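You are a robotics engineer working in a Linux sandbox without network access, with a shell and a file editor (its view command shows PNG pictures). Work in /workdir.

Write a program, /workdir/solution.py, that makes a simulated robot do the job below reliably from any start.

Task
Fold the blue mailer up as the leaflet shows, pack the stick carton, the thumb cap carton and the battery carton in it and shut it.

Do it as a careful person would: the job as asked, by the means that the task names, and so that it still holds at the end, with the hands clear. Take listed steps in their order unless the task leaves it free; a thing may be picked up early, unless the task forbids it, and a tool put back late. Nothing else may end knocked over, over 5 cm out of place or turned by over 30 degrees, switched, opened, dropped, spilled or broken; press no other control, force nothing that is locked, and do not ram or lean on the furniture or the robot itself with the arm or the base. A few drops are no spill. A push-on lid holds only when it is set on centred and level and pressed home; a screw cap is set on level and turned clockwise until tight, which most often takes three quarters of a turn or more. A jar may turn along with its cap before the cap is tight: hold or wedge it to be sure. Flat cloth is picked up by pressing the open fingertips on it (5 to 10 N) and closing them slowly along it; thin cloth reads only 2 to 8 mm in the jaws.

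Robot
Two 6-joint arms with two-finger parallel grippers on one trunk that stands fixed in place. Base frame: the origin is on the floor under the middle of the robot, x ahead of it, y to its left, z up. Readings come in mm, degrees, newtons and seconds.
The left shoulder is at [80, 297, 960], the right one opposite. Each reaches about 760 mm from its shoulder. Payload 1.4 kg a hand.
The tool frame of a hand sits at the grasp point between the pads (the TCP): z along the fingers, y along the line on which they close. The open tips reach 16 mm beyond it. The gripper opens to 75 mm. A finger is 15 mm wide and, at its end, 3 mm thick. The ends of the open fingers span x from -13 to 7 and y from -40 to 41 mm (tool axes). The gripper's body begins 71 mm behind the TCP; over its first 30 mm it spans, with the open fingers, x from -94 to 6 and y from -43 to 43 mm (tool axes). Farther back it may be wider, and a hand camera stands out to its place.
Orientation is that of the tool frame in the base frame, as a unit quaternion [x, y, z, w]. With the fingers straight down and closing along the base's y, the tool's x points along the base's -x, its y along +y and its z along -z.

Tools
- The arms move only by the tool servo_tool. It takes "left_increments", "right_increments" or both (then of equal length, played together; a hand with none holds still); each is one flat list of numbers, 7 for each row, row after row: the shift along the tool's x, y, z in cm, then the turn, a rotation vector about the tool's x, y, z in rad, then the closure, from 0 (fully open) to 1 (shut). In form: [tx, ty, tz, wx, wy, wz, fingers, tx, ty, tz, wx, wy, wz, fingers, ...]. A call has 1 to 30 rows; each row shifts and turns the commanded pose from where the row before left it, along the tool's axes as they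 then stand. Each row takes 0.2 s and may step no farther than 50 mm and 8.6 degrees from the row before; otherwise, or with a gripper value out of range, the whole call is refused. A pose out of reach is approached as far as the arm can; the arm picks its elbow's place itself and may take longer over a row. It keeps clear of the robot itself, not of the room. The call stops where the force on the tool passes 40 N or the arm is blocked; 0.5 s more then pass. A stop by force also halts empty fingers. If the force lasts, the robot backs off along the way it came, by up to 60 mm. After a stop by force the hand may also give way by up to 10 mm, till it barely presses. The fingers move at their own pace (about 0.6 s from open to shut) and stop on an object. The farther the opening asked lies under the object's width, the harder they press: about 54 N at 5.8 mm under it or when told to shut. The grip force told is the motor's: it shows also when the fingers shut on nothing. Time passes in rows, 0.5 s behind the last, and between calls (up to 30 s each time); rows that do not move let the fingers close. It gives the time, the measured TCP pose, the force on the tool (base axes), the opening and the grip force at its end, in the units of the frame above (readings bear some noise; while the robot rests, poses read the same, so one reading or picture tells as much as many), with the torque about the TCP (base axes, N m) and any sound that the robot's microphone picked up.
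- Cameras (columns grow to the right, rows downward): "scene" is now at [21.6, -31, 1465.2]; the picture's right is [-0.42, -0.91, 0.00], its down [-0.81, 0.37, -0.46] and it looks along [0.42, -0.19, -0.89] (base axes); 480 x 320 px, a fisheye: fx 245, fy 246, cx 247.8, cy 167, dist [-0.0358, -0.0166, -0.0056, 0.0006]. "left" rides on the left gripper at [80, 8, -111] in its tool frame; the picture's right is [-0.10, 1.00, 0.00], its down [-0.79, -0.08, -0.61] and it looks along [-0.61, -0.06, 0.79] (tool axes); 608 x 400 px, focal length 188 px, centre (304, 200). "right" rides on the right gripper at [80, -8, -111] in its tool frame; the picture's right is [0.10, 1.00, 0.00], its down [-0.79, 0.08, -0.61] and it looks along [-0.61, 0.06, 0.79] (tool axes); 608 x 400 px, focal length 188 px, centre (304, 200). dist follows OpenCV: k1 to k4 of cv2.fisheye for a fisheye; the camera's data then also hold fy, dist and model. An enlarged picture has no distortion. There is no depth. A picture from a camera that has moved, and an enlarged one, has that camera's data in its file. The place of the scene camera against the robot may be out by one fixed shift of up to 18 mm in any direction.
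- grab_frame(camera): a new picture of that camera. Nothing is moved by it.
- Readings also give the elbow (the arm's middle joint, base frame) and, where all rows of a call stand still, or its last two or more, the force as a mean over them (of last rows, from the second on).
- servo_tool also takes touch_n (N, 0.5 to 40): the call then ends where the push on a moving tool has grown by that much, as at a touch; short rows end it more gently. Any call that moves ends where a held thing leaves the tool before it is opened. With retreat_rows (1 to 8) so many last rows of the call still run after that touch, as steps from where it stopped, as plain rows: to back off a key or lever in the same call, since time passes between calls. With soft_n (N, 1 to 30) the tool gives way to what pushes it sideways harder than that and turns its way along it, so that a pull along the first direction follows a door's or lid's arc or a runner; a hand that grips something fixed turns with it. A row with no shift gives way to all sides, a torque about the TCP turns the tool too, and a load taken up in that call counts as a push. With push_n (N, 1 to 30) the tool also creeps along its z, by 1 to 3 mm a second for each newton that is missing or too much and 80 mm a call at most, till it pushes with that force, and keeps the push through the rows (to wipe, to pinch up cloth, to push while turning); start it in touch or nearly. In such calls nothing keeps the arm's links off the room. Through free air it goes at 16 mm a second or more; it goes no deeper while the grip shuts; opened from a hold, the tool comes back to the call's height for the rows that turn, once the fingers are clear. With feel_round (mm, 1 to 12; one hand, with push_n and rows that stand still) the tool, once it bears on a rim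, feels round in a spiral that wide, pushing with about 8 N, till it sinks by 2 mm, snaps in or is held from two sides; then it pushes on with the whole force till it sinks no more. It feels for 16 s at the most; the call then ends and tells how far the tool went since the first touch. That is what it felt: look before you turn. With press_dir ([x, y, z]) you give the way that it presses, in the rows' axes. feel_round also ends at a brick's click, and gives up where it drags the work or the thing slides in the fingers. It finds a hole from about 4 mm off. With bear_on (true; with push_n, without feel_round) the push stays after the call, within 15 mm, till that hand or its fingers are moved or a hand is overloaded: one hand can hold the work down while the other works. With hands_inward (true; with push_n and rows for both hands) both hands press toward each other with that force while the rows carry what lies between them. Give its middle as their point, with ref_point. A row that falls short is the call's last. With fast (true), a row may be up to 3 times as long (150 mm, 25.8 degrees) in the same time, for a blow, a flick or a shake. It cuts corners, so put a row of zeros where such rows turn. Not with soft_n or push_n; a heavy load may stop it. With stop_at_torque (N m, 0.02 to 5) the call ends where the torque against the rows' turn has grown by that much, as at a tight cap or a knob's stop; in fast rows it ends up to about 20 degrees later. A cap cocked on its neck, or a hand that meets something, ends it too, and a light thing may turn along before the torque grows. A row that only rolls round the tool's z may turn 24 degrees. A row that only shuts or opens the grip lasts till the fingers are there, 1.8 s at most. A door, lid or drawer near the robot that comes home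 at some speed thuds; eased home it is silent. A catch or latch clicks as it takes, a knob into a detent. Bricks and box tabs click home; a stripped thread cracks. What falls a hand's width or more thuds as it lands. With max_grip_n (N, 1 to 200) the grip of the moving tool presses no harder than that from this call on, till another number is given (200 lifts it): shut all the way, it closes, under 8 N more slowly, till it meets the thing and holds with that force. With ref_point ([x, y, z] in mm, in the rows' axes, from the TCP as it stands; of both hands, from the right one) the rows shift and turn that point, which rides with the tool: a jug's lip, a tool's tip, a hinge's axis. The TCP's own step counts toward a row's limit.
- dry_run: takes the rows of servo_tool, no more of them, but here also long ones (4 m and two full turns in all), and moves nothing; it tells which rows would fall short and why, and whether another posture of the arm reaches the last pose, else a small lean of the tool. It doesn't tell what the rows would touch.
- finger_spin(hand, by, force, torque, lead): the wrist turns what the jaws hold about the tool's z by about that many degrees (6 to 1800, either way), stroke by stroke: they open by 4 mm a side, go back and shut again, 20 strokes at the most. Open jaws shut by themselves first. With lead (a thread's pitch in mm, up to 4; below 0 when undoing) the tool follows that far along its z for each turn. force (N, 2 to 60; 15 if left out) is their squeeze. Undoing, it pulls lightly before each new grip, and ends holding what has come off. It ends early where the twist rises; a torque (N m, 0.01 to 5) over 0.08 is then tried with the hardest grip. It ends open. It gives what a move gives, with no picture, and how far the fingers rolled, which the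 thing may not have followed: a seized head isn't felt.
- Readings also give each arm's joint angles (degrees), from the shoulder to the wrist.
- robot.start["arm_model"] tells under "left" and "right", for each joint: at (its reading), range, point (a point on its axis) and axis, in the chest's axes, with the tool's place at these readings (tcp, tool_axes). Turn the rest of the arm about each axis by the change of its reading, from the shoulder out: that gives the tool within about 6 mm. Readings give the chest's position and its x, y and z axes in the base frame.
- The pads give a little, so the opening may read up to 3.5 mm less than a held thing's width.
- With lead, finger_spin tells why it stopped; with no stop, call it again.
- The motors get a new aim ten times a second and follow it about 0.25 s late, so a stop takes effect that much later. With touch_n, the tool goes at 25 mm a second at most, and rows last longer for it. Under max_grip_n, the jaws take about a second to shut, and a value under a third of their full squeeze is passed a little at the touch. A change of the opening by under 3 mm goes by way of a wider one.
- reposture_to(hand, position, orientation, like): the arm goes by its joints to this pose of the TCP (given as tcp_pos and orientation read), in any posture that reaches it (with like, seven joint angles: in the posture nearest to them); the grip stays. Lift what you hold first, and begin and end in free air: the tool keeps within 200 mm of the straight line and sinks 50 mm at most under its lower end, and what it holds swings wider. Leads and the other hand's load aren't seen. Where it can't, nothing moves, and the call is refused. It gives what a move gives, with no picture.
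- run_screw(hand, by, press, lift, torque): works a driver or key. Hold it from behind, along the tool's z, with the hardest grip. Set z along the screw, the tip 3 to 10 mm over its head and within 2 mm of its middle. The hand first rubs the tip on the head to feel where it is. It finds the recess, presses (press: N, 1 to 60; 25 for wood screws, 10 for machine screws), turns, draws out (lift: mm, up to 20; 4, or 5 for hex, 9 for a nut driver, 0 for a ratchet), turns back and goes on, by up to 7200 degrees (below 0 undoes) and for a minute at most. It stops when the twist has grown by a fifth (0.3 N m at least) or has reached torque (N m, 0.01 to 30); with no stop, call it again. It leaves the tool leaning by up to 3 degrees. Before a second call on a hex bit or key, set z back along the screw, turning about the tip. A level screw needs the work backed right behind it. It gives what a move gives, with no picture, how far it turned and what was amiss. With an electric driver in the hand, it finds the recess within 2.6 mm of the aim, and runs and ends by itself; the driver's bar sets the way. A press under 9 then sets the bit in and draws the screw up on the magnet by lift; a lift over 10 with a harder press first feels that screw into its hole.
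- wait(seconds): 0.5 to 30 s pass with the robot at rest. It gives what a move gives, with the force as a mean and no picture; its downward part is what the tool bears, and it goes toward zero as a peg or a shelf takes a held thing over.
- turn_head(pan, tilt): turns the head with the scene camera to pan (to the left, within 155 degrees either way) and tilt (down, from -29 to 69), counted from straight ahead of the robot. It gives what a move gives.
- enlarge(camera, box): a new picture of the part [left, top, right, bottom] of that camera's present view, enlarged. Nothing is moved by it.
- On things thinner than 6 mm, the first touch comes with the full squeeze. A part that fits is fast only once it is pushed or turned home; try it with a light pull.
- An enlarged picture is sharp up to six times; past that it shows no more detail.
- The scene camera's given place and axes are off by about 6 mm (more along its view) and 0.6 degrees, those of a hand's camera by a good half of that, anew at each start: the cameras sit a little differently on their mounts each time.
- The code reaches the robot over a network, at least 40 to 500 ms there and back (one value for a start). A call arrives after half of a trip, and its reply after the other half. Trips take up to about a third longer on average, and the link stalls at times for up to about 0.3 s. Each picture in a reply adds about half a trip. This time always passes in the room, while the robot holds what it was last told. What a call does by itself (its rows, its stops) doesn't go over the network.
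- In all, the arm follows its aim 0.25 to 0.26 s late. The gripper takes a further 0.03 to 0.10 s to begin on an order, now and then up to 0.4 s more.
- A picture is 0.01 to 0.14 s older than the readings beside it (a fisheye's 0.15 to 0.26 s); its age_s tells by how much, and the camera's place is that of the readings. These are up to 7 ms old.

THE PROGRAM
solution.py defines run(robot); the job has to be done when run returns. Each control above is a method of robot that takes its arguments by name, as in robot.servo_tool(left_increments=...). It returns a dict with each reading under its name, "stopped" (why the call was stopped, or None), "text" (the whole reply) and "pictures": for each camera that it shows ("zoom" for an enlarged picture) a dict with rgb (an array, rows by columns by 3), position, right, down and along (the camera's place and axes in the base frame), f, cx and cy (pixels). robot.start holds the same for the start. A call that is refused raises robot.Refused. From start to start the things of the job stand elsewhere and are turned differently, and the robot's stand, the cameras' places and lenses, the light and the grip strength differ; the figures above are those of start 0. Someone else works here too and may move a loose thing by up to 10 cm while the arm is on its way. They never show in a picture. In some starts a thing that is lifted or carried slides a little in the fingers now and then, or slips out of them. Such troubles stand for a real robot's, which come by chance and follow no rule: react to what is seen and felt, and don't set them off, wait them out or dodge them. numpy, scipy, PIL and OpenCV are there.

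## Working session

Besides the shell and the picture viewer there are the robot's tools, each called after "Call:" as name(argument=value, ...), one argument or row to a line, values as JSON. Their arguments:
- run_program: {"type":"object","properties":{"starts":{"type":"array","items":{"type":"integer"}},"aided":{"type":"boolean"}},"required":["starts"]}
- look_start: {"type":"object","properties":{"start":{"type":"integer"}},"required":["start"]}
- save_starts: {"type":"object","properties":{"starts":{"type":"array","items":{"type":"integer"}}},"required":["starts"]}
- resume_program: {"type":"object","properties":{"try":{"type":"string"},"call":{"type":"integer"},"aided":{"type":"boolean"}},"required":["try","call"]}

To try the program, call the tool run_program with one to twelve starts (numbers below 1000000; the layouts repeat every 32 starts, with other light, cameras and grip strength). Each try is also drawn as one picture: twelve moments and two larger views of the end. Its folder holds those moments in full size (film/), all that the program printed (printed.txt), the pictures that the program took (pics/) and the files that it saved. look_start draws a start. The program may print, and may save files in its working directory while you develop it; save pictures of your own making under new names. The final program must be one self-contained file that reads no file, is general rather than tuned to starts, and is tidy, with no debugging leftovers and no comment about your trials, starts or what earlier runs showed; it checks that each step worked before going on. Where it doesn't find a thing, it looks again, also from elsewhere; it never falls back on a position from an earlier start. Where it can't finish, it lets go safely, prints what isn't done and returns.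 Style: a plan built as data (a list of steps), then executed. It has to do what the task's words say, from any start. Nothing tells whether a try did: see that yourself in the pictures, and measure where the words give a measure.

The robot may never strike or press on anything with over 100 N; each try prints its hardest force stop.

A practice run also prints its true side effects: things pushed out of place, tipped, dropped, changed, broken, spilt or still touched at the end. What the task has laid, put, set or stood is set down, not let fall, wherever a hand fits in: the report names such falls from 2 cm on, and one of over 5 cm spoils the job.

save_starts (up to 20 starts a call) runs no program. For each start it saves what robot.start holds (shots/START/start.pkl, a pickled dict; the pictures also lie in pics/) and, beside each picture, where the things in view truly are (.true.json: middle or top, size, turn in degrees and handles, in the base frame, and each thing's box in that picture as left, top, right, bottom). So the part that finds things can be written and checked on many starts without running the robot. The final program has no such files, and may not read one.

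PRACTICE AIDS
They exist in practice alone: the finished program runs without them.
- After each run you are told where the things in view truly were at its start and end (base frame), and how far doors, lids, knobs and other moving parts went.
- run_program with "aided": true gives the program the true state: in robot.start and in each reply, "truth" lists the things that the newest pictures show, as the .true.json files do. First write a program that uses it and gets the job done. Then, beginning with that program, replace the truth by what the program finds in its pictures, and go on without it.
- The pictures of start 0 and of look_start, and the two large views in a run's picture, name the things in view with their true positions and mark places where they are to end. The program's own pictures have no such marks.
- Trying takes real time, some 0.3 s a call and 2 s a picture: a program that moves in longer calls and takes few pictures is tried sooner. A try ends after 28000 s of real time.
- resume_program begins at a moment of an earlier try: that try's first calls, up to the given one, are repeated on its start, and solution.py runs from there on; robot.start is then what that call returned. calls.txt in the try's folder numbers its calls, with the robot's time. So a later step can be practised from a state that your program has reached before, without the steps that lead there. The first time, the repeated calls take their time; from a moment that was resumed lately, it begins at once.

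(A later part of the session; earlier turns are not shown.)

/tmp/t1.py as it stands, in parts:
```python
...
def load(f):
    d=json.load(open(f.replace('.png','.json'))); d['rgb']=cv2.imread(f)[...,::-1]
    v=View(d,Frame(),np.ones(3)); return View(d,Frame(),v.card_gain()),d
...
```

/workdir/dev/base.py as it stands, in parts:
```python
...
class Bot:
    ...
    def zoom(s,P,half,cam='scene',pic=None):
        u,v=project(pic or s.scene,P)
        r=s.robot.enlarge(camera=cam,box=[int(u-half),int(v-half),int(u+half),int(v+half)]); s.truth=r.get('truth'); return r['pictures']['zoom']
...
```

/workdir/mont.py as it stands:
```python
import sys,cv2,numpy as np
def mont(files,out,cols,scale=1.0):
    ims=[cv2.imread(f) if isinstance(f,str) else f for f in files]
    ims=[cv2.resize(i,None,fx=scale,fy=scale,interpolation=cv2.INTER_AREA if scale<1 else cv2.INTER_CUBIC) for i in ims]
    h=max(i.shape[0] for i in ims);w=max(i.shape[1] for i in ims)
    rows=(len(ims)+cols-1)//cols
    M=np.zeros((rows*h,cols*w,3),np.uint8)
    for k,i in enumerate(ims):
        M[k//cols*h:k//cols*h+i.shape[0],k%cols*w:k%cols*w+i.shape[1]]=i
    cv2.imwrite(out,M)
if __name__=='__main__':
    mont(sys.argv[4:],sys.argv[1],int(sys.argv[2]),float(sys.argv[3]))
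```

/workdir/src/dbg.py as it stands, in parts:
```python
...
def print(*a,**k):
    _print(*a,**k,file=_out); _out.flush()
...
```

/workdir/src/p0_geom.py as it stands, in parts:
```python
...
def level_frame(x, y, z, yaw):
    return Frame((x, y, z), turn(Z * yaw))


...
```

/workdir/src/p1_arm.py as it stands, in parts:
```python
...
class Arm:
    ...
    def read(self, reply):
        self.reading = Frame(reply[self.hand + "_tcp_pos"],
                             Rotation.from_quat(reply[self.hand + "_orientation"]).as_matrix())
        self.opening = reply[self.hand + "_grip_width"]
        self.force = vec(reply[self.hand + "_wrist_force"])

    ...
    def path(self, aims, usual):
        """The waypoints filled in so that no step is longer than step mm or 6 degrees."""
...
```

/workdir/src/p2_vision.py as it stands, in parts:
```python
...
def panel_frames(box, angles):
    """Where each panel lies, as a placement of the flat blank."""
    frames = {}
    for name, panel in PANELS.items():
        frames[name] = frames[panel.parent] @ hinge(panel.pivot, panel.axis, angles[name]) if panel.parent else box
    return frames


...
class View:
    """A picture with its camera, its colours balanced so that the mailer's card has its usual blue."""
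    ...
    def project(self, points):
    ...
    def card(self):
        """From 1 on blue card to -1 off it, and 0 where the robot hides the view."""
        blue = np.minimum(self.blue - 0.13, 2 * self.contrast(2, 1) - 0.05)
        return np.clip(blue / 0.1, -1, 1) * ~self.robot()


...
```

```bash
cd /workdir; for n in 20 29 9; do echo "== $n"; awk '/^21 pack/{p=1;next} /^22 fold/{print;exit} p' runs/101_start$n/log.txt | grep -v "resync\|park\|back_off" | cut -c1-150; done; echo 16; awk '/^23 fold/{p=1;next} /^24 fold/{print;exit} p' runs/101_start16/log.txt | grep -v "resync\|park\|back_off" | cut -c1-130;  echo 9; awk '/^22 fold/{p=1;next} /^24 fold/{print;exit} p' runs/101_start9/log.txt | grep -v "resync\|park\|back_off" | cut -c1-130
```

```text
== 20
      312 l take  [-3. -0. -1.] F [ 1. -0.  1.] w2.5 M(395,98,22) 
      313 l bear_down  [ 1. -1. -7.] F [ 5. -3. 24.] w2.5 M(395,99,22) 
      314 l carry_mailer  [-3.  2. -0.] F [ 1. -1.  4.] w2.5 M(394,19,0) 
    look 315 e(2,3,0) BW=86/83 L=-33/-23 mis5205
      316 l bear_down  [ 2. -2. -3.] F [ 5. -3. 22.] w2.5 M(394,19,0) 
    look 317 e(1,3,0) BW=86/83 L=-32/-23 mis4999
   >> 318 right hand out of reach, approached as far as the arm can: row 10 (row 10: joint 4 at its end (1 is at the shoulder); sh
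  ! failed 318 a pose was out of reach ['fold_tuck:1604', '_go3:1885'] M(394,19,0) 
    look 322 e(1,3,1) TF=-8/0 BW=86/83 L=-32/-23 mis5068
  ! check 322 M(395,18,0) 
      323 l bear_down  [  5.  -5. -10.] F [ 2. -5. 38.] w2.5 M(395,18,0) 
      324 l bear_down  [  5.  -5. -10.] F [ 2. -5. 36.] w2.5 M(395,18,0) 
    look 325 e(1,3,-0) BW=85/83 L=-30/-23 mis5127
   >> 326 right hand out of reach, approached as far as the arm can: row 10 (row 10: joint 4 at its end (1 is at the shoulder); sh
  ! failed 326 a pose was out of reach ['fold_tuck:1604', '_go3:1885'] M(395,18,1) 
    look 330 e(1,3,-0) TF=-10/0 BW=84/83 L=-27/-23 mis5166
  ! check 330 M(396,18,1) 
   >> 331 stopped in row 4 (left hand): the force on the tool passed its limit at 44 N (the readings are from after the stop); the
  ! failed 331 stopped in row 4 (left hand): the force on the tool passed its limit at 44 N (the readings ['fold_tuck:1600', 'take:857', 'bear_down:87
    look 335 e(-0,4,1) TF=-14/0 BW=84/83 L=-27/-23 mis4992
  ! check 335 M(391,15,0) 
      336 l bear_down  [ 3. -0. -4.] F [-1. -4. 17.] w2.5 M(393,16,1) 
      337 l bear_down  [ 3. -0. -4.] F [ 0. -1. 17.] w2.5 M(393,16,1) 
    look 338 e(1,2,0) BW=84/83 L=-26/-23 mis4932
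      339 r fold_tuck  [ 3. -9.  9.] F [ 1. -2.  1.] w4.3 M(393,16,1) L=-26 TF=27
      340 r fold_tuck  [ 9.  2. -2.] F [-1. -1.  3.] w2.2 M(394,17,1) L=-43 TF=132
      342 r fold_tuck  [-1.  3.  3.] F [-2.  2. -1.] w30.1 M(395,16,1) L=3 TF=69
    look 343 e(1,2,0) BW=84/85 L=6/3 TF=68/69 mis1166
22 fold the tuck flap c343 2142s  M(395,16,1) 
== 29
      376 l take  [-0.  1. -0.] F [ 1. -1.  3.] w2.5 M(401,107,22) FW=90
      377 l bear_down  [ 2. -1. -5.] F [ 5. -3. 23.] w2.5 M(401,107,22) 
      378 l carry_mailer  [ 1.  2. -0.] F [2. 1. 6.] w2.5 M(398,27,0) 
    look 379 e(1,8,1) BW=92/83 L=-32/-3 mis6948
      380 l carry_mailer  [ 1.  2. -0.] F [ 2. -1.  7.] w2.5 M(397,24,0) 
    look 381 e(2,7,1) BW=92/83 L=-33/-3 mis6909
      382 l carry_mailer  [ 0.  0. -0.] F [ 2. -1.  8.] w2.5 M(395,24,0) 
    look 383 e(1,9,0) BW=93/83 L=-36/-3 mis7237
      384 l bear_down  [ 3. -6. -2.] F [ 3. -6. 24.] w2.5 M(395,24,0) 
    look 385 e(1,4,0) BW=90/83 L=-32/-3 mis7088
      387 r fold_tuck  [-0. -3. -5.] F [0. 0. 0.] w0.0 M(395,24,0) 
  ! failed 387 the fingers have not got the tuck flap ['fold_tuck:1608'] M(395,24,0) 
    look 392 e(2,6,0) TF=-25/0 BW=89/83 L=-20/-3 mis6261
  ! check 392 M(396,24,0) 
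      393 l bear_down  [ 0. -3. -2.] F [-1. -1. 19.] w2.5 M(396,24,0) 
      394 l bear_down  [ 0. -3. -2.] F [ 1. -1. 19.] w2.5 M(396,24,0) 
    look 395 e(2,5,0) BW=89/83 L=-21/-3 mis6303
      397 r fold_tuck  [-0.  3. -2.] F [ 0. -0.  0.] w0.0 M(398,25,1) 
  ! failed 397 the fingers have not got the tuck flap ['fold_tuck:1608'] M(398,25,1) 
    look 401 e(2,4,1) TF=-25/-0 BW=88/83 L=-18/-1 mis6751
  ! check 401 M(398,25,0) 
      402 l bear_down  [-0. -1. -2.] F [-1.  0. 16.] w2.5 M(398,25,1) 
      403 l bear_down  [-0. -1. -2.] F [-0.  0. 17.] w2.5 M(398,25,1) 
    look 404 e(1,4,0) BW=88/83 L=-14/-1 mis6265
      406 r fold_tuck  [ 2. -7. -2.] F [ 1. -0.  3.] w2.1 M(398,25,1) L=-9 TF=14
      407 r fold_tuck  [7. 3. 5.] F [ 4. -3.  4.] w2.1 M(400,26,2) L=-31 TF=126
      409 r fold_tuck  [1. 1. 1.] F [-1.  2. -2.] w30.0 M(399,25,0) LIW=94 LWT=85 TF=67
    look 410 e(1,10,1) BW=88/82 L=0/-31 TF=64/67 mis1310
22 fold the tuck flap c410 2386s  M(399,25,0) 
== 9
      355 l take  [-2.  0. -1.] F [-0. -0.  2.] w2.3 M(405,91,22) 
      356 l bear_down  [ 2. -4. -8.] F [ 3. -0. 23.] w2.3 M(405,91,22) 
      357 l carry_mailer  [-1.  0. -1.] F [ 2. -0.  4.] w2.3 M(393,12,0) 
    look 358 e(-0,2,0) BW=82/83 L=-20/-22 mis4002
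      359 l bear_down  [ 2. -5. -5.] F [ 4. -3. 22.] w2.3 M(393,12,0) 
    look 360 e(0,2,0) BW=82/83 L=-19/-22 mis3987
      362 r fold_tuck  [ 3. -8.  5.] F [-1.  4.  4.] w3.1 M(394,11,1) TF=28
      363 r fold_tuck  [ 8.  0. -6.] F [ 1. -1.  3.] w2.7 M(394,11,1) L=-48 TF=135
      365 r fold_tuck  [ 1. -0.  2.] F [-2.  3. -1.] w29.6 M(394,11,1) L=3 TF=71
    look 366 e(1,-6,-1) BW=82/83 L=0/3 TF=76/71 mis1980
22 fold the tuck flap c366 2091s  M(394,11,1) 
16
      335 r take  [2. 5. 4.] F [1. 1. 3.] w2.5 M(398,20,0) 
      336 r bear_down  [ 4.  2. -0.] F [ 3. -1. 22.] w2.2 M(398,20,0) 
      337 l release  [0. 1. 3.] F [-1. -1. -1.] w25.5 M(397,20,0) BW=85
    look 338 e(-1,-5,0) BW=84/85 L=2/2 mis5190
      339 l fold_wing  [-9. -3.  3.] F [ 1. -3.  1.] w55.7 M(397,20,0) LLW=32
   >> 340 stopped in row 14 (left hand): the held thing left the tool; the commanded pose is now the measured one
      341 l fold_wing  [12. 16.  3.] F [7. 1. 4.] w15.1 M(401,18,-2) LLW=24
      343 l fold_wing  [-3. -1. -3.] F [-2. -3.  2.] w56.6 M(401,18,-2) 
    look 344 e(-0,7,1) BW=91/85 L=2/4 LLW=20/24 mis3724
  ! check 344 M(401,18,-2) 
    look 348 e(-0,6,-1) LLW=24/24 mis3767
  ! check 348 M(400,19,-1) 
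      349 r bear_down  [ 1. -7. -3.] F [ 5. -5. 25.] w2.2 M(400,19,-1) 
      350 r carry_mailer  [-2.  1.  3.] F [ 4. -1. 11.] w2.2 M(394,18,0) 
    look 351 e(0,5,-0) BW=91/89 L=2/3 mis3810
      352 r bear_down  [ 4. -6. -4.] F [ 4. -5. 23.] w2.2 M(394,18,0) 
      354 l fold_wing  [-4. -8.  2.] F [ 1. -3.  2.] w56.0 M(394,19,0) LLW=98
      355 l fold_wing  [7. 6. 1.] F [ 2. -3.  1.] w14.0 M(394,19,0) LLW=165
      357 l fold_wing  [ 3.  0. -1.] F [-1. -2. -0.] w55.7 M(395,19,0) LLW=98
    look 358 e(0,4,-0) BW=83/89 L=6/2 LLW=99/98 mis3841
24 fold the left wing c358 2194s  M(395,19,0) 
9
      367 l bear_down  [ 0.  1. -5.] F [-2.  2. 14.] w2.3 M(394,11,1) 
   >> 368 stopped in row 16 (right hand): the held thing left the tool; the commanded pose is now the measured one
      369 r fold_wing  [-3.  1.  2.] F [ 3. -1.  0.] w56.2 M(392,5,-1) RLW=108
      370 r fold_wing  [5. 8. 4.] F [ 4. -3. -0.] w15.2 M(395,9,1) L=-2 RLW=161
      372 r fold_wing  [ 0. -2.  2.] F [-2. -2.  1.] w55.8 M(395,10,1) RLW=95
    look 373 e(-1,-0,-1) BW=91/83 L=0/-2 RLW=96/95 mis4016
23 fold the right wing c373 2178s  M(395,10,1) 
      378 r take  [-0. -1. -0.] F [ 1. -1.  3.] w2.3 M(396,11,1) 
      379 r bear_down  [ 3. -1. -4.] F [ 3. -3. 21.] w2.3 M(396,11,1) 
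      380 l release  [ 3. -4. -4.] F [-2. -3. -1.] w25.4 M(396,11,1) 
    look 384 e(-0,8,0) BW=91/91 L=0/-5 mis4002
      386 l fold_wing  [-4. -2. -0.] F [ 3. -1.  0.] w55.8 M(397,12,1) LLW=98
      387 l fold_wing  [ 4.  8. -1.] F [ 2. -3.  0.] w15.2 M(398,11,0) LLW=168
      389 l fold_wing  [-2. -0. -2.] F [-1. -3.  0.] w56.6 M(398,11,0) LLW=99
    look 390 e(-1,18,-0) BW=91/91 L=0/-0 LLW=100/99 mis6777
24 fold the left wing c390 2359s  M(398,11,0) 
```

```bash
cd /workdir; ls runs/101_start9/pics | head -20; ls runs/101_start9/pics | grep -c true; ls runs/101_start9/pics | grep zoom.png | tr '\n' ' '; grep -c enlarge runs/101_start9/calls.txt; grep -c grab runs/101_start9/calls.txt; head -c 600 runs/101_start9/pics/$(ls runs/101_start9/pics | grep zoom.json | tail -1)
```

```text
000_left.json
000_left.png
000_right.json
000_right.png
000_scene.json
000_scene.png
012_scene.json
012_scene.png
013_scene.json
013_scene.png
014_zoom.json
014_zoom.png
015_scene.json
015_scene.png
018_right.json
018_right.png
021_right.json
021_right.png
025_right.json
025_right.png
0
014_zoom.png 044_zoom.png 048_zoom.png 050_zoom.png 052_zoom.png 066_zoom.png 068_zoom.png 070_zoom.png 083_zoom.png 085_zoom.png 087_zoom.png 095_zoom.png 097_zoom.png 099_zoom.png 106_zoom.png 108_zoom.png 110_zoom.png 122_zoom.png 124_zoom.png 126_zoom.png 133_zoom.png 139_zoom.png 145_zoom.png 183_zoom.png 190_zoom.png 191_zoom.png 198_zoom.png 199_zoom.png 206_zoom.png 207_zoom.png 214_zoom.png 216_zoom.png 224_zoom.png 226_zoom.png 238_zoom.png 240_zoom.png 251_zoom.png 259_zoom.png 266_zoom.png 270_zoom.png 276_zoom.png 282_zoom.png 288_zoom.png 291_zoom.png 296_zoom.png 298_zoom.png 305_zoom.png 317_zoom.png 322_zoom.png 326_zoom.png 329_zoom.png 341_zoom.png 349_zoom.png 351_zoom.png 355_zoom.png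 358_zoom.png 360_zoom.png 362_zoom.png 371_zoom.png 372_zoom.png 375_zoom.png 377_zoom.png 386_zoom.png 387_zoom.png 390_zoom.png 399_zoom.png 400_zoom.png 405_zoom.png 407_zoom.png 414_zoom.png 422_zoom.png 433_zoom.png 440_zoom.png 444_zoom.png 453_zoom.png 454_zoom.png 458_zoom.png 466_zoom.png 467_zoom.png 470_zoom.png 479_zoom.png 81
57
{"position": [29.3, 3.9, 1466.2], "right": [0.052, -0.9986, 0.0], "down": [-0.882, -0.0459, -0.469], "along": [0.4683, 0.0244, -0.8832], "f": 699.6, "cx": 213.7, "cy": 285.1, "age_s": 0.189}
```

```bash
cd /workdir; cat > ds.py <<'E'
"""dataset of looks from a run: for d in looks('101')"""
import sys,os,io,zlib,glob,re,json,pickle,types,numpy as np,cv2
src=''.join(open(f).read() for f in sorted(glob.glob('/workdir/src/p[0-9]*'))); G={'__name__':'sol'}; exec(compile(src,'sol','exec'),G); globals().update({k:v for k,v in G.items() if not k.startswith('__')})
np.set_printoptions(precision=1,suppress=True,linewidth=170)
class Any:
    def __init__(s,*a,**k): pass
class U(pickle.Unpickler):
    def persistent_load(s,p): return None
    def find_class(s,m,n): return (G[n] if n in('Frame',) else Any) if m=='solmod' else super().find_class(m,n)
def state(d,i): return U(io.BytesIO(zlib.decompress(open(f'{d}/st_{i}.pkl','rb').read()))).load()
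CODE={'FW':'front','BW':'back','L':'lid','TF':'tuck'}
for _s in('left','right'):
    for _c,_n in(('FE','front ear'),('BE','back ear'),('OW','wall'),('WT','top'),('IW','inner'),('LW','wing')): CODE[_s[0].upper()+_c]=f'{_s} {_n}'
NAME={v:k for k,v in CODE.items()}
def data(f):
    d=json.load(open(f[:-3]+'json')); d['rgb']=cv2.imread(f)[...,::-1]; return d
def zooms(d):
    c=[int(l.split()[0]) for l in open(d+'/calls.txt') if 'enlarge' in l]; return dict(zip(c,sorted(glob.glob(d+'/pics/*zoom.png'))))
def looks(run):
    for d in sorted(glob.glob(f'/workdir/runs/{run}_start*' if '_' not in run else f'/workdir/runs/{run}')):
        if not os.path.exists(d+'/st_5.pkl'): continue
        job,n5,_,dbg=state(d,5); Zs=zooms(d); ang=dict.fromkeys(PANELS,0.0); M=None; step=0; pend=[]
        for l in open(d+'/log.txt'):
            m=re.match(r'(\d+) \w.* c\d+ ',l)
            if m: step=int(m[1])+1
            m=re.match(r'\s+look (\d+) e\((\S+)\)',l)
            if m:
                seen={CODE[k]:(float(a),float(b)) for k,a,b in re.findall(r'(\w+)=(-?\d+)/(-?\d+)',l)}
                o=types.SimpleNamespace(dir=d,start=int(d.split('start')[1]),call=int(m[1]),file=Zs[int(m[1])],step=step,seen=seen,err=eval(m[2]),job=job,ang=dict(ang),zs=Zs,n5=n5,
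                    box=level_frame(M[0]+dbg['off'][0],M[1]+dbg['off'][1],740,M[2]-90))
                o.ang.update({k:v[1] for k,v in seen.items() if k.split()[-1]!='wall' or v[1]<45 or v[1]>70}); yield o; continue
            m=re.search(r'M\((-?\d+),(-?\d+),(-?\d+)\)',l)
            if m: M=[float(v) for v in m.groups()]
            for k,v in re.findall(r' ([A-Z]+)=(-?\d+)\b',l):
                if k in CODE: ang[CODE[k]]=float(v)
def view(o,f=None): return View(data(f or o.file),o.job.body.head_error,o.job.body.gains['scene'])
def overlay(v,box,ang,card=None):
    im=np.uint8(np.clip(v.rgb[...,::-1]*1.3,0,255)) if card is None else np.uint8(np.dstack([(card+1)*127]*3))
    im=np.ascontiguousarray(im)
    for n,f in panel_frames(box,ang).items():
        p=v.project(f(np.hstack([PANELS[n].outline,np.full((len(PANELS[n].outline),1),1.5)])))
        cv2.polylines(im,[np.int32((p-.5)*16)],True,(0,0,255),1,cv2.LINE_AA,4)
    return im
E
cat > /tmp/a.py <<'E'
import sys; sys.path.insert(0,'/workdir')
from ds import *
from mont import mont
want={(29,383),(9,390),(16,338),(20,317)}; ims=[];cs=[]
for o in looks('101'):
    if (o.start,o.call) in want:
        v=view(o); ims.append(np.uint8(np.clip(v.rgb[...,::-1]*1.3,0,255))); cs.append(overlay(v,o.box,o.ang,v.card())); print(o.start,o.call,o.err,o.seen)
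mont(ims+cs,'/tmp/m.png',4,0.75)
E
python3 /tmp/a.py
```

```text
16 338 (-1, -5, 0) {'back': (84.0, 85.0), 'lid': (2.0, 2.0)}
20 317 (1, 3, 0) {'back': (86.0, 83.0), 'lid': (-32.0, -23.0)}
29 383 (1, 9, 0) {'back': (93.0, 83.0), 'lid': (-36.0, -3.0)}
9 390 (-1, 18, 0) {'back': (91.0, 91.0), 'lid': (0.0, -0.0), 'left wing': (100.0, 99.0)}
```

View /tmp/m.png

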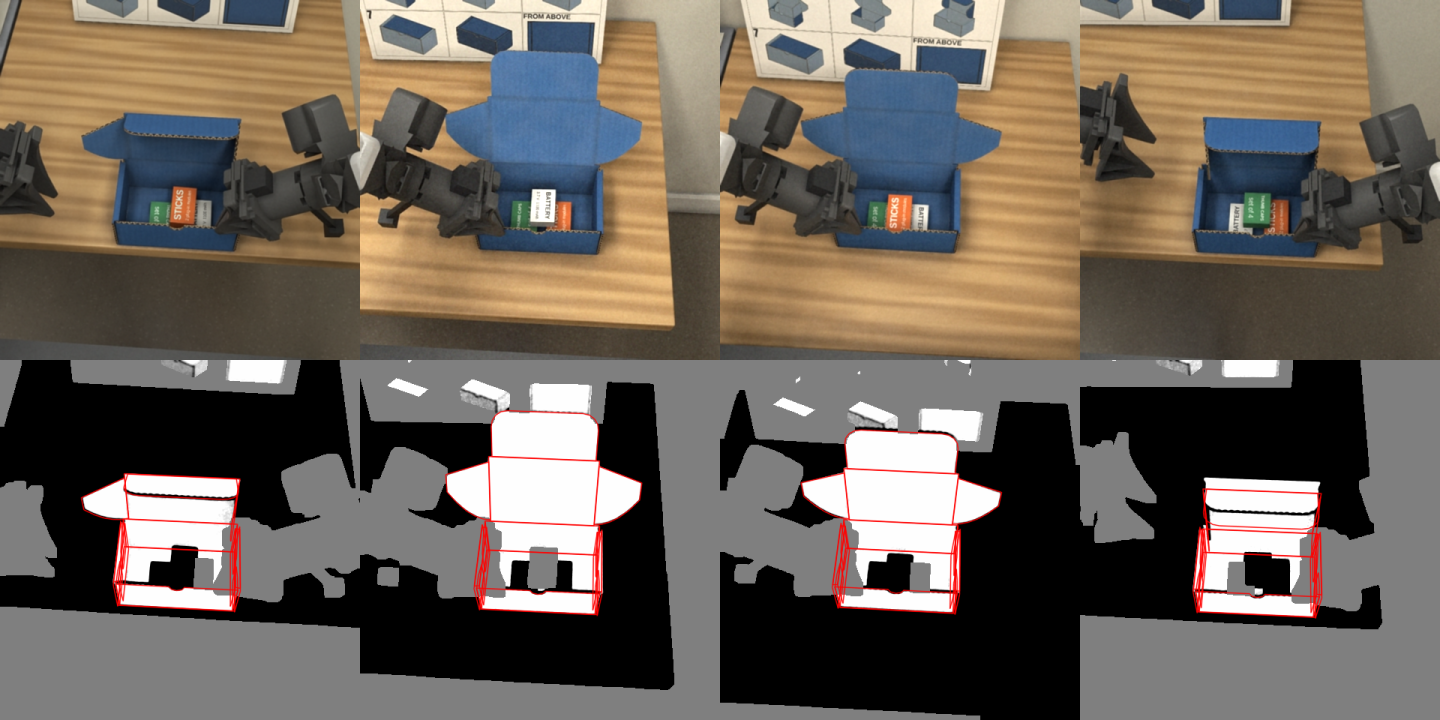

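```bash
cd /workdir; echo 0; awk '/^20 pack/{p=1;next} /^21 pack/{print;exit} p' runs/101_start0/log.txt | grep -v "resync\|patch" | cut -c1-120 | head -24; echo 31; grep -B8 -A3 "^   >> 112" runs/101_start31/log.txt | cut -c1-120; echo 29;  awk '/^17 roll/{p=1;next} /! check 330/{print;exit} p' runs/101_start29/log.txt | grep -v "resync\|patch" | cut -c1-120; echo 13; awk '/^17 roll/{p=1;next} /^19 /{print;exit} p' runs/101_start13/log.txt | grep -v "resync\|patch" | cut -c1-120;
```

```text
0
      325 r park  [2. 1. 0.] F [1. 1. 0.] w0.0 M(390,93,22) 
      328 r draw_near  [3. 3. 4.] F [ 0. -0.  1.] w0.0 M(391,93,22) 
      330 r draw_near  [0. 1. 0.] F [-1. -0. -2.] w0.0 M(391,93,22) 
      331 r park  [ 1.  1. -0.] F [ 0.  2. -0.] w0.0 M(391,93,22) 
      334 r pick_up  [2. 1. 1.] F [ 0. -4.  1.] w65.8 M(391,93,22) 
      336 r pick_up  [ 2. -0.  3.] F [ 0. -3.  1.] w65.8 M(391,93,22) 
      337 r pick_up  [ 4. -1.  1.] F [-0.  6. -2.] w15.3 M(391,93,22) 
  ! failed 337 the thumb cap carton is not in the fingers ['pack:1266', 'pick_up:1100', 'check_held:1114'] M(391,93,22) 
      338 r back_off  [ 2. -1. -5.] F [ 0. -4.  0.] w29.4 M(391,93,22) 
      339 r park  [3. 1. 1.] F [1. 2. 1.] w0.0 M(391,93,22) 
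      342 r park  [-0. -1. -1.] F [ 0. -1.  1.] w0.0 M(391,93,22) 
    look 343 e(0,4,0) BW=84/83 L=-22/-22 mis2678
  ! check 344 M(391,93,22) 
      345 r park  [-1. -1. -1.] F [ 1. -0.  1.] w0.0 M(391,93,22) 
      348 r look_for  [-2. -0. -3.] F [-0. -3. -2.] w0.0 M(391,93,22) 
      350 r park  [-0.  1.  0.] F [0. 2. 0.] w0.0 M(391,93,22) 
      351 r look_for  [-0. -7. 16.] F [ 0. -2.  1.] w0.0 M(391,93,22) 
      353 r park  [-4. -3. -4.] F [-2. -1. -2.] w0.0 M(391,93,22) 
      354 r look_for  [-0.  0. -4.] F [-1. -2. -0.] w0.0 M(391,93,22) 
      356 r park  [-2. -0. -2.] F [-0.  1. -0.] w0.0 M(391,93,22) 
      357 r pick_up  [-2. -1.  0.] F [-0. -9.  1.] w66.6 M(391,93,22) 
      359 r pick_up  [  0. -11.  23.] F [-0. -1.  4.] w66.3 M(391,93,22) 
      360 r pick_up  [  0. -33.  -3.] F [-1. -1. -0.] w15.3 M(391,93,22) 
  ! failed 360 the thumb cap carton is not in the fingers ['pack:1266', 'pick_up:1100', 'check_held:1114'] M(391,93,22) 
31
      97 r lower  [ 1. -1. -1.] F [-2.  2. -2.] w39.0 M(361,218,-28) 
      98 r lower  [-0. -2.  4.] F [0. 0. 5.] w39.0 M(361,218,-28) 
      99 r carry_aside  [-0. -2. -0.] F [ 1. -1. -2.] w54.1 M(361,218,-28) 
      100 r park  [ 0. -1.  0.] F [-1.  2.  1.] w0.0 M(361,218,-28) 
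      107 r pick_up  [ 1. -1. -0.] F [ 2. -2.  0.] w66.6 M(361,218,-28) 
      109 r pick_up  [-1. -1.  3.] F [ 2. -0.  5.] w66.4 M(361,218,-28) 
      110 r pick_up  [ 0. -1. -1.] F [ 2. -1. -1.] w39.0 M(361,218,-28) 
      111 r lower  [ 0. -2. -0.] F [ 3. -3.  0.] w39.0 M(361,218,-28) 
   >> 112 stopped in row 8 (right hand): the force on the tool passed its limit at 40 N (the readings are from after the
  ! failed 112 stopped in row 8 (right hand): the force on the tool passed its limit at 40 N (the reading ['clear_carton
      113 r back_off  [ 2. -0. -3.] F [-2.  3. -1.] w53.1 M(361,218,-28) 
      114 r park  [ 1.  0. -0.] F [-1.  3.  0.] w0.0 M(361,218,-28) 
29
      301 l bear_down  [ 2. -0. -3.] F [ 4. -1. 12.] w8.6 M(394,27,-2) 
      302 r open_wide  [ -2. -24. -17.] F [ 1. -8.  3.] w0.0 M(401,25,3) BW=83 L=-15
      304 r open_wide  [ 1. -0. -1.] F [ 1.  2. -0.] w0.0 M(401,25,2) L=-4
      305 r park  [-0. -1. -0.] F [-1. -0. -2.] w0.0 M(400,25,2) 
      306 l carry_mailer  [ 0. -3. -1.] F [ 2. -3.  7.] w8.6 M(398,104,22) 
    look 307 e(2,4,0) BW=91/83 L=-20/-4 mis1411
      308 l bear_down  [ 2. -3. -2.] F [ 3. -0. 17.] w8.6 M(398,104,22) 
      309 l release  [-2.  1.  3.] F [-2.  1. -0.] w31.7 M(398,104,22) 
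      310 l park  [-1. -1. -1.] F [-1. -1. -1.] w0.0 M(398,104,22) 
    look 311 e(2,2,0) BW=90/83 L=-16/-3 mis1341
18 open the box wide c311 1867s  M(398,104,22) 
      312 r park  [ 1. -0.  1.] F [ 0. -0. -2.] w0.0 M(398,104,22) 
      319 r pick_up  [-2. -0.  0.] F [-0. -5.  0.] w65.7 M(398,104,22) 
  ! failed 320 the thumb cap carton is not where it was ['pack:1266', 'pick_up:1097', 'look_again:1107'] M(398,104,22) 
   >> 321 right hand out of reach, approached as far as the arm can: row 9 (row 9: joint 4 at its end (1 is at the shoul
      322 r park  [-1. -6. 17.] F [3. 2. 2.] w0.0 M(398,104,22) 
      325 l park  [ 1. -0. -1.] F [-1. -2. -2.] w0.0 M(398,104,22) 
      328 r park  [-0. -3. -2.] F [1. 2. 2.] w0.0 M(398,104,22) 
    look 329 e(2,2,-0) BW=90/83 L=-17/-3 mis1282
  ! check 330 M(398,104,22) 
13
      299 l bear_down  [ 3. -1. -2.] F [ 0.  3. 10.] w8.6 M(387,6,4) 
      300 r open_wide  [-1. -6. -1.] F [ 1. -5.  3.] w0.0 M(389,7,6) L=-38
      302 r open_wide  [ 2. -1.  1.] F [-2.  4. -0.] w0.0 M(389,7,6) BW=83 L=-19
      303 r park  [ 1. -1.  2.] F [-1. -1. -3.] w0.0 M(389,7,6) 
      304 l carry_mailer  [ 1. -3. -0.] F [-0. -2.  7.] w8.6 M(391,95,22) 
    look 305 e(2,3,0) BW=84/83 L=-20/-19 mis59
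      306 l bear_down  [ 2. -4. -2.] F [ 2. -1. 15.] w8.6 M(391,95,22) 
      307 l release  [-2.  2.  4.] F [-3.  1. -0.] w31.7 M(391,95,22) 
      308 l park  [-0. -2.  1.] F [-1. -2. -1.] w0.0 M(391,95,22) 
    look 309 e(1,3,0) BW=84/83 L=-18/-19 mis68
18 open the box wide c309 2036s  M(391,95,22) 
      310 r park  [ 2. -0.  4.] F [ 1.  0. -1.] w0.0 M(391,95,22) 
      317 r pick_up  [-0. -4.  1.] F [ 1. -3.  0.] w65.9 M(391,95,22) 
      319 r pick_up  [-1. -3.  1.] F [-1. -0.  1.] w65.9 M(391,95,22) 
      320 r pick_up  [-1. -1. -1.] F [-0.  3. -2.] w39.2 M(391,95,22) 
      321 r pack  [ 2. -2.  1.] F [ 3. -5. -1.] w39.2 M(391,95,22) 
      322 r pack  [ 1. -2.  1.] F [-0.  1.  1.] w39.2 M(391,95,22) 
      323 r pack  [ 1. -3.  1.] F [-1.  4. -1.] w46.1 M(391,95,22) 
      324 r park  [-0. -1. -1.] F [-1. -0. -2.] w0.0 M(391,95,22) 
    look 325 e(1,3,0) BW=84/83 L=-18/-19 mis2362
19 pack the first carton c326 2095s  M(391,95,22) 
```

```bash
cd /workdir; python3 - <<'E'
import glob
from mont import mont
def pics(n,calls):
    d=f'runs/101_start{n}'; L=[l.split() for l in open(d+'/calls.txt')]
    out=[]
    for kind,names in(('enlarge',('zoom',)),('grab_frame',('scene','left','right'))):
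        c=[int(l[0]) for l in L if l[-1]==kind]
        fs=sorted(f for f in glob.glob(d+'/pics/*.png') if f[:-4].split('_')[-1] in names)
        fs=fs[len(fs)-len(c):]
        out+=[(a,f) for a,f in zip(c,fs) if calls[0]<=a<=calls[1]]
    return sorted(out)
a=pics(0,(325,360)); b=pics(29,(310,330)); c=pics(31,(100,120))
for x in(a,b,c): print([(k,f.split('/')[-1]) for k,f in x])
r=lambda x:[f for k,f in x if 'right' in f]
mont(r(a)+r(b)+r(c),'/tmp/m.png',3,0.7)
E
```

```text
[(326, '373_scene.png'), (327, '374_zoom.png'), (329, '376_right.png'), (332, '379_scene.png'), (333, '380_zoom.png'), (335, '382_right.png'), (343, '390_zoom.png'), (344, '391_zoom.png'), (346, '393_scene.png'), (347, '394_zoom.png'), (349, '396_right.png'), (352, '399_right.png'), (355, '402_right.png'), (358, '405_right.png')]
[(311, '359_zoom.png'), (313, '361_scene.png'), (314, '362_zoom.png'), (315, '363_scene.png'), (316, '364_zoom.png'), (317, '365_scene.png'), (318, '366_zoom.png'), (320, '368_right.png'), (329, '377_zoom.png'), (330, '378_zoom.png')]
[(101, '123_scene.png'), (102, '124_zoom.png'), (103, '125_scene.png'), (104, '126_zoom.png'), (105, '127_scene.png'), (106, '128_zoom.png'), (108, '130_right.png')]
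```

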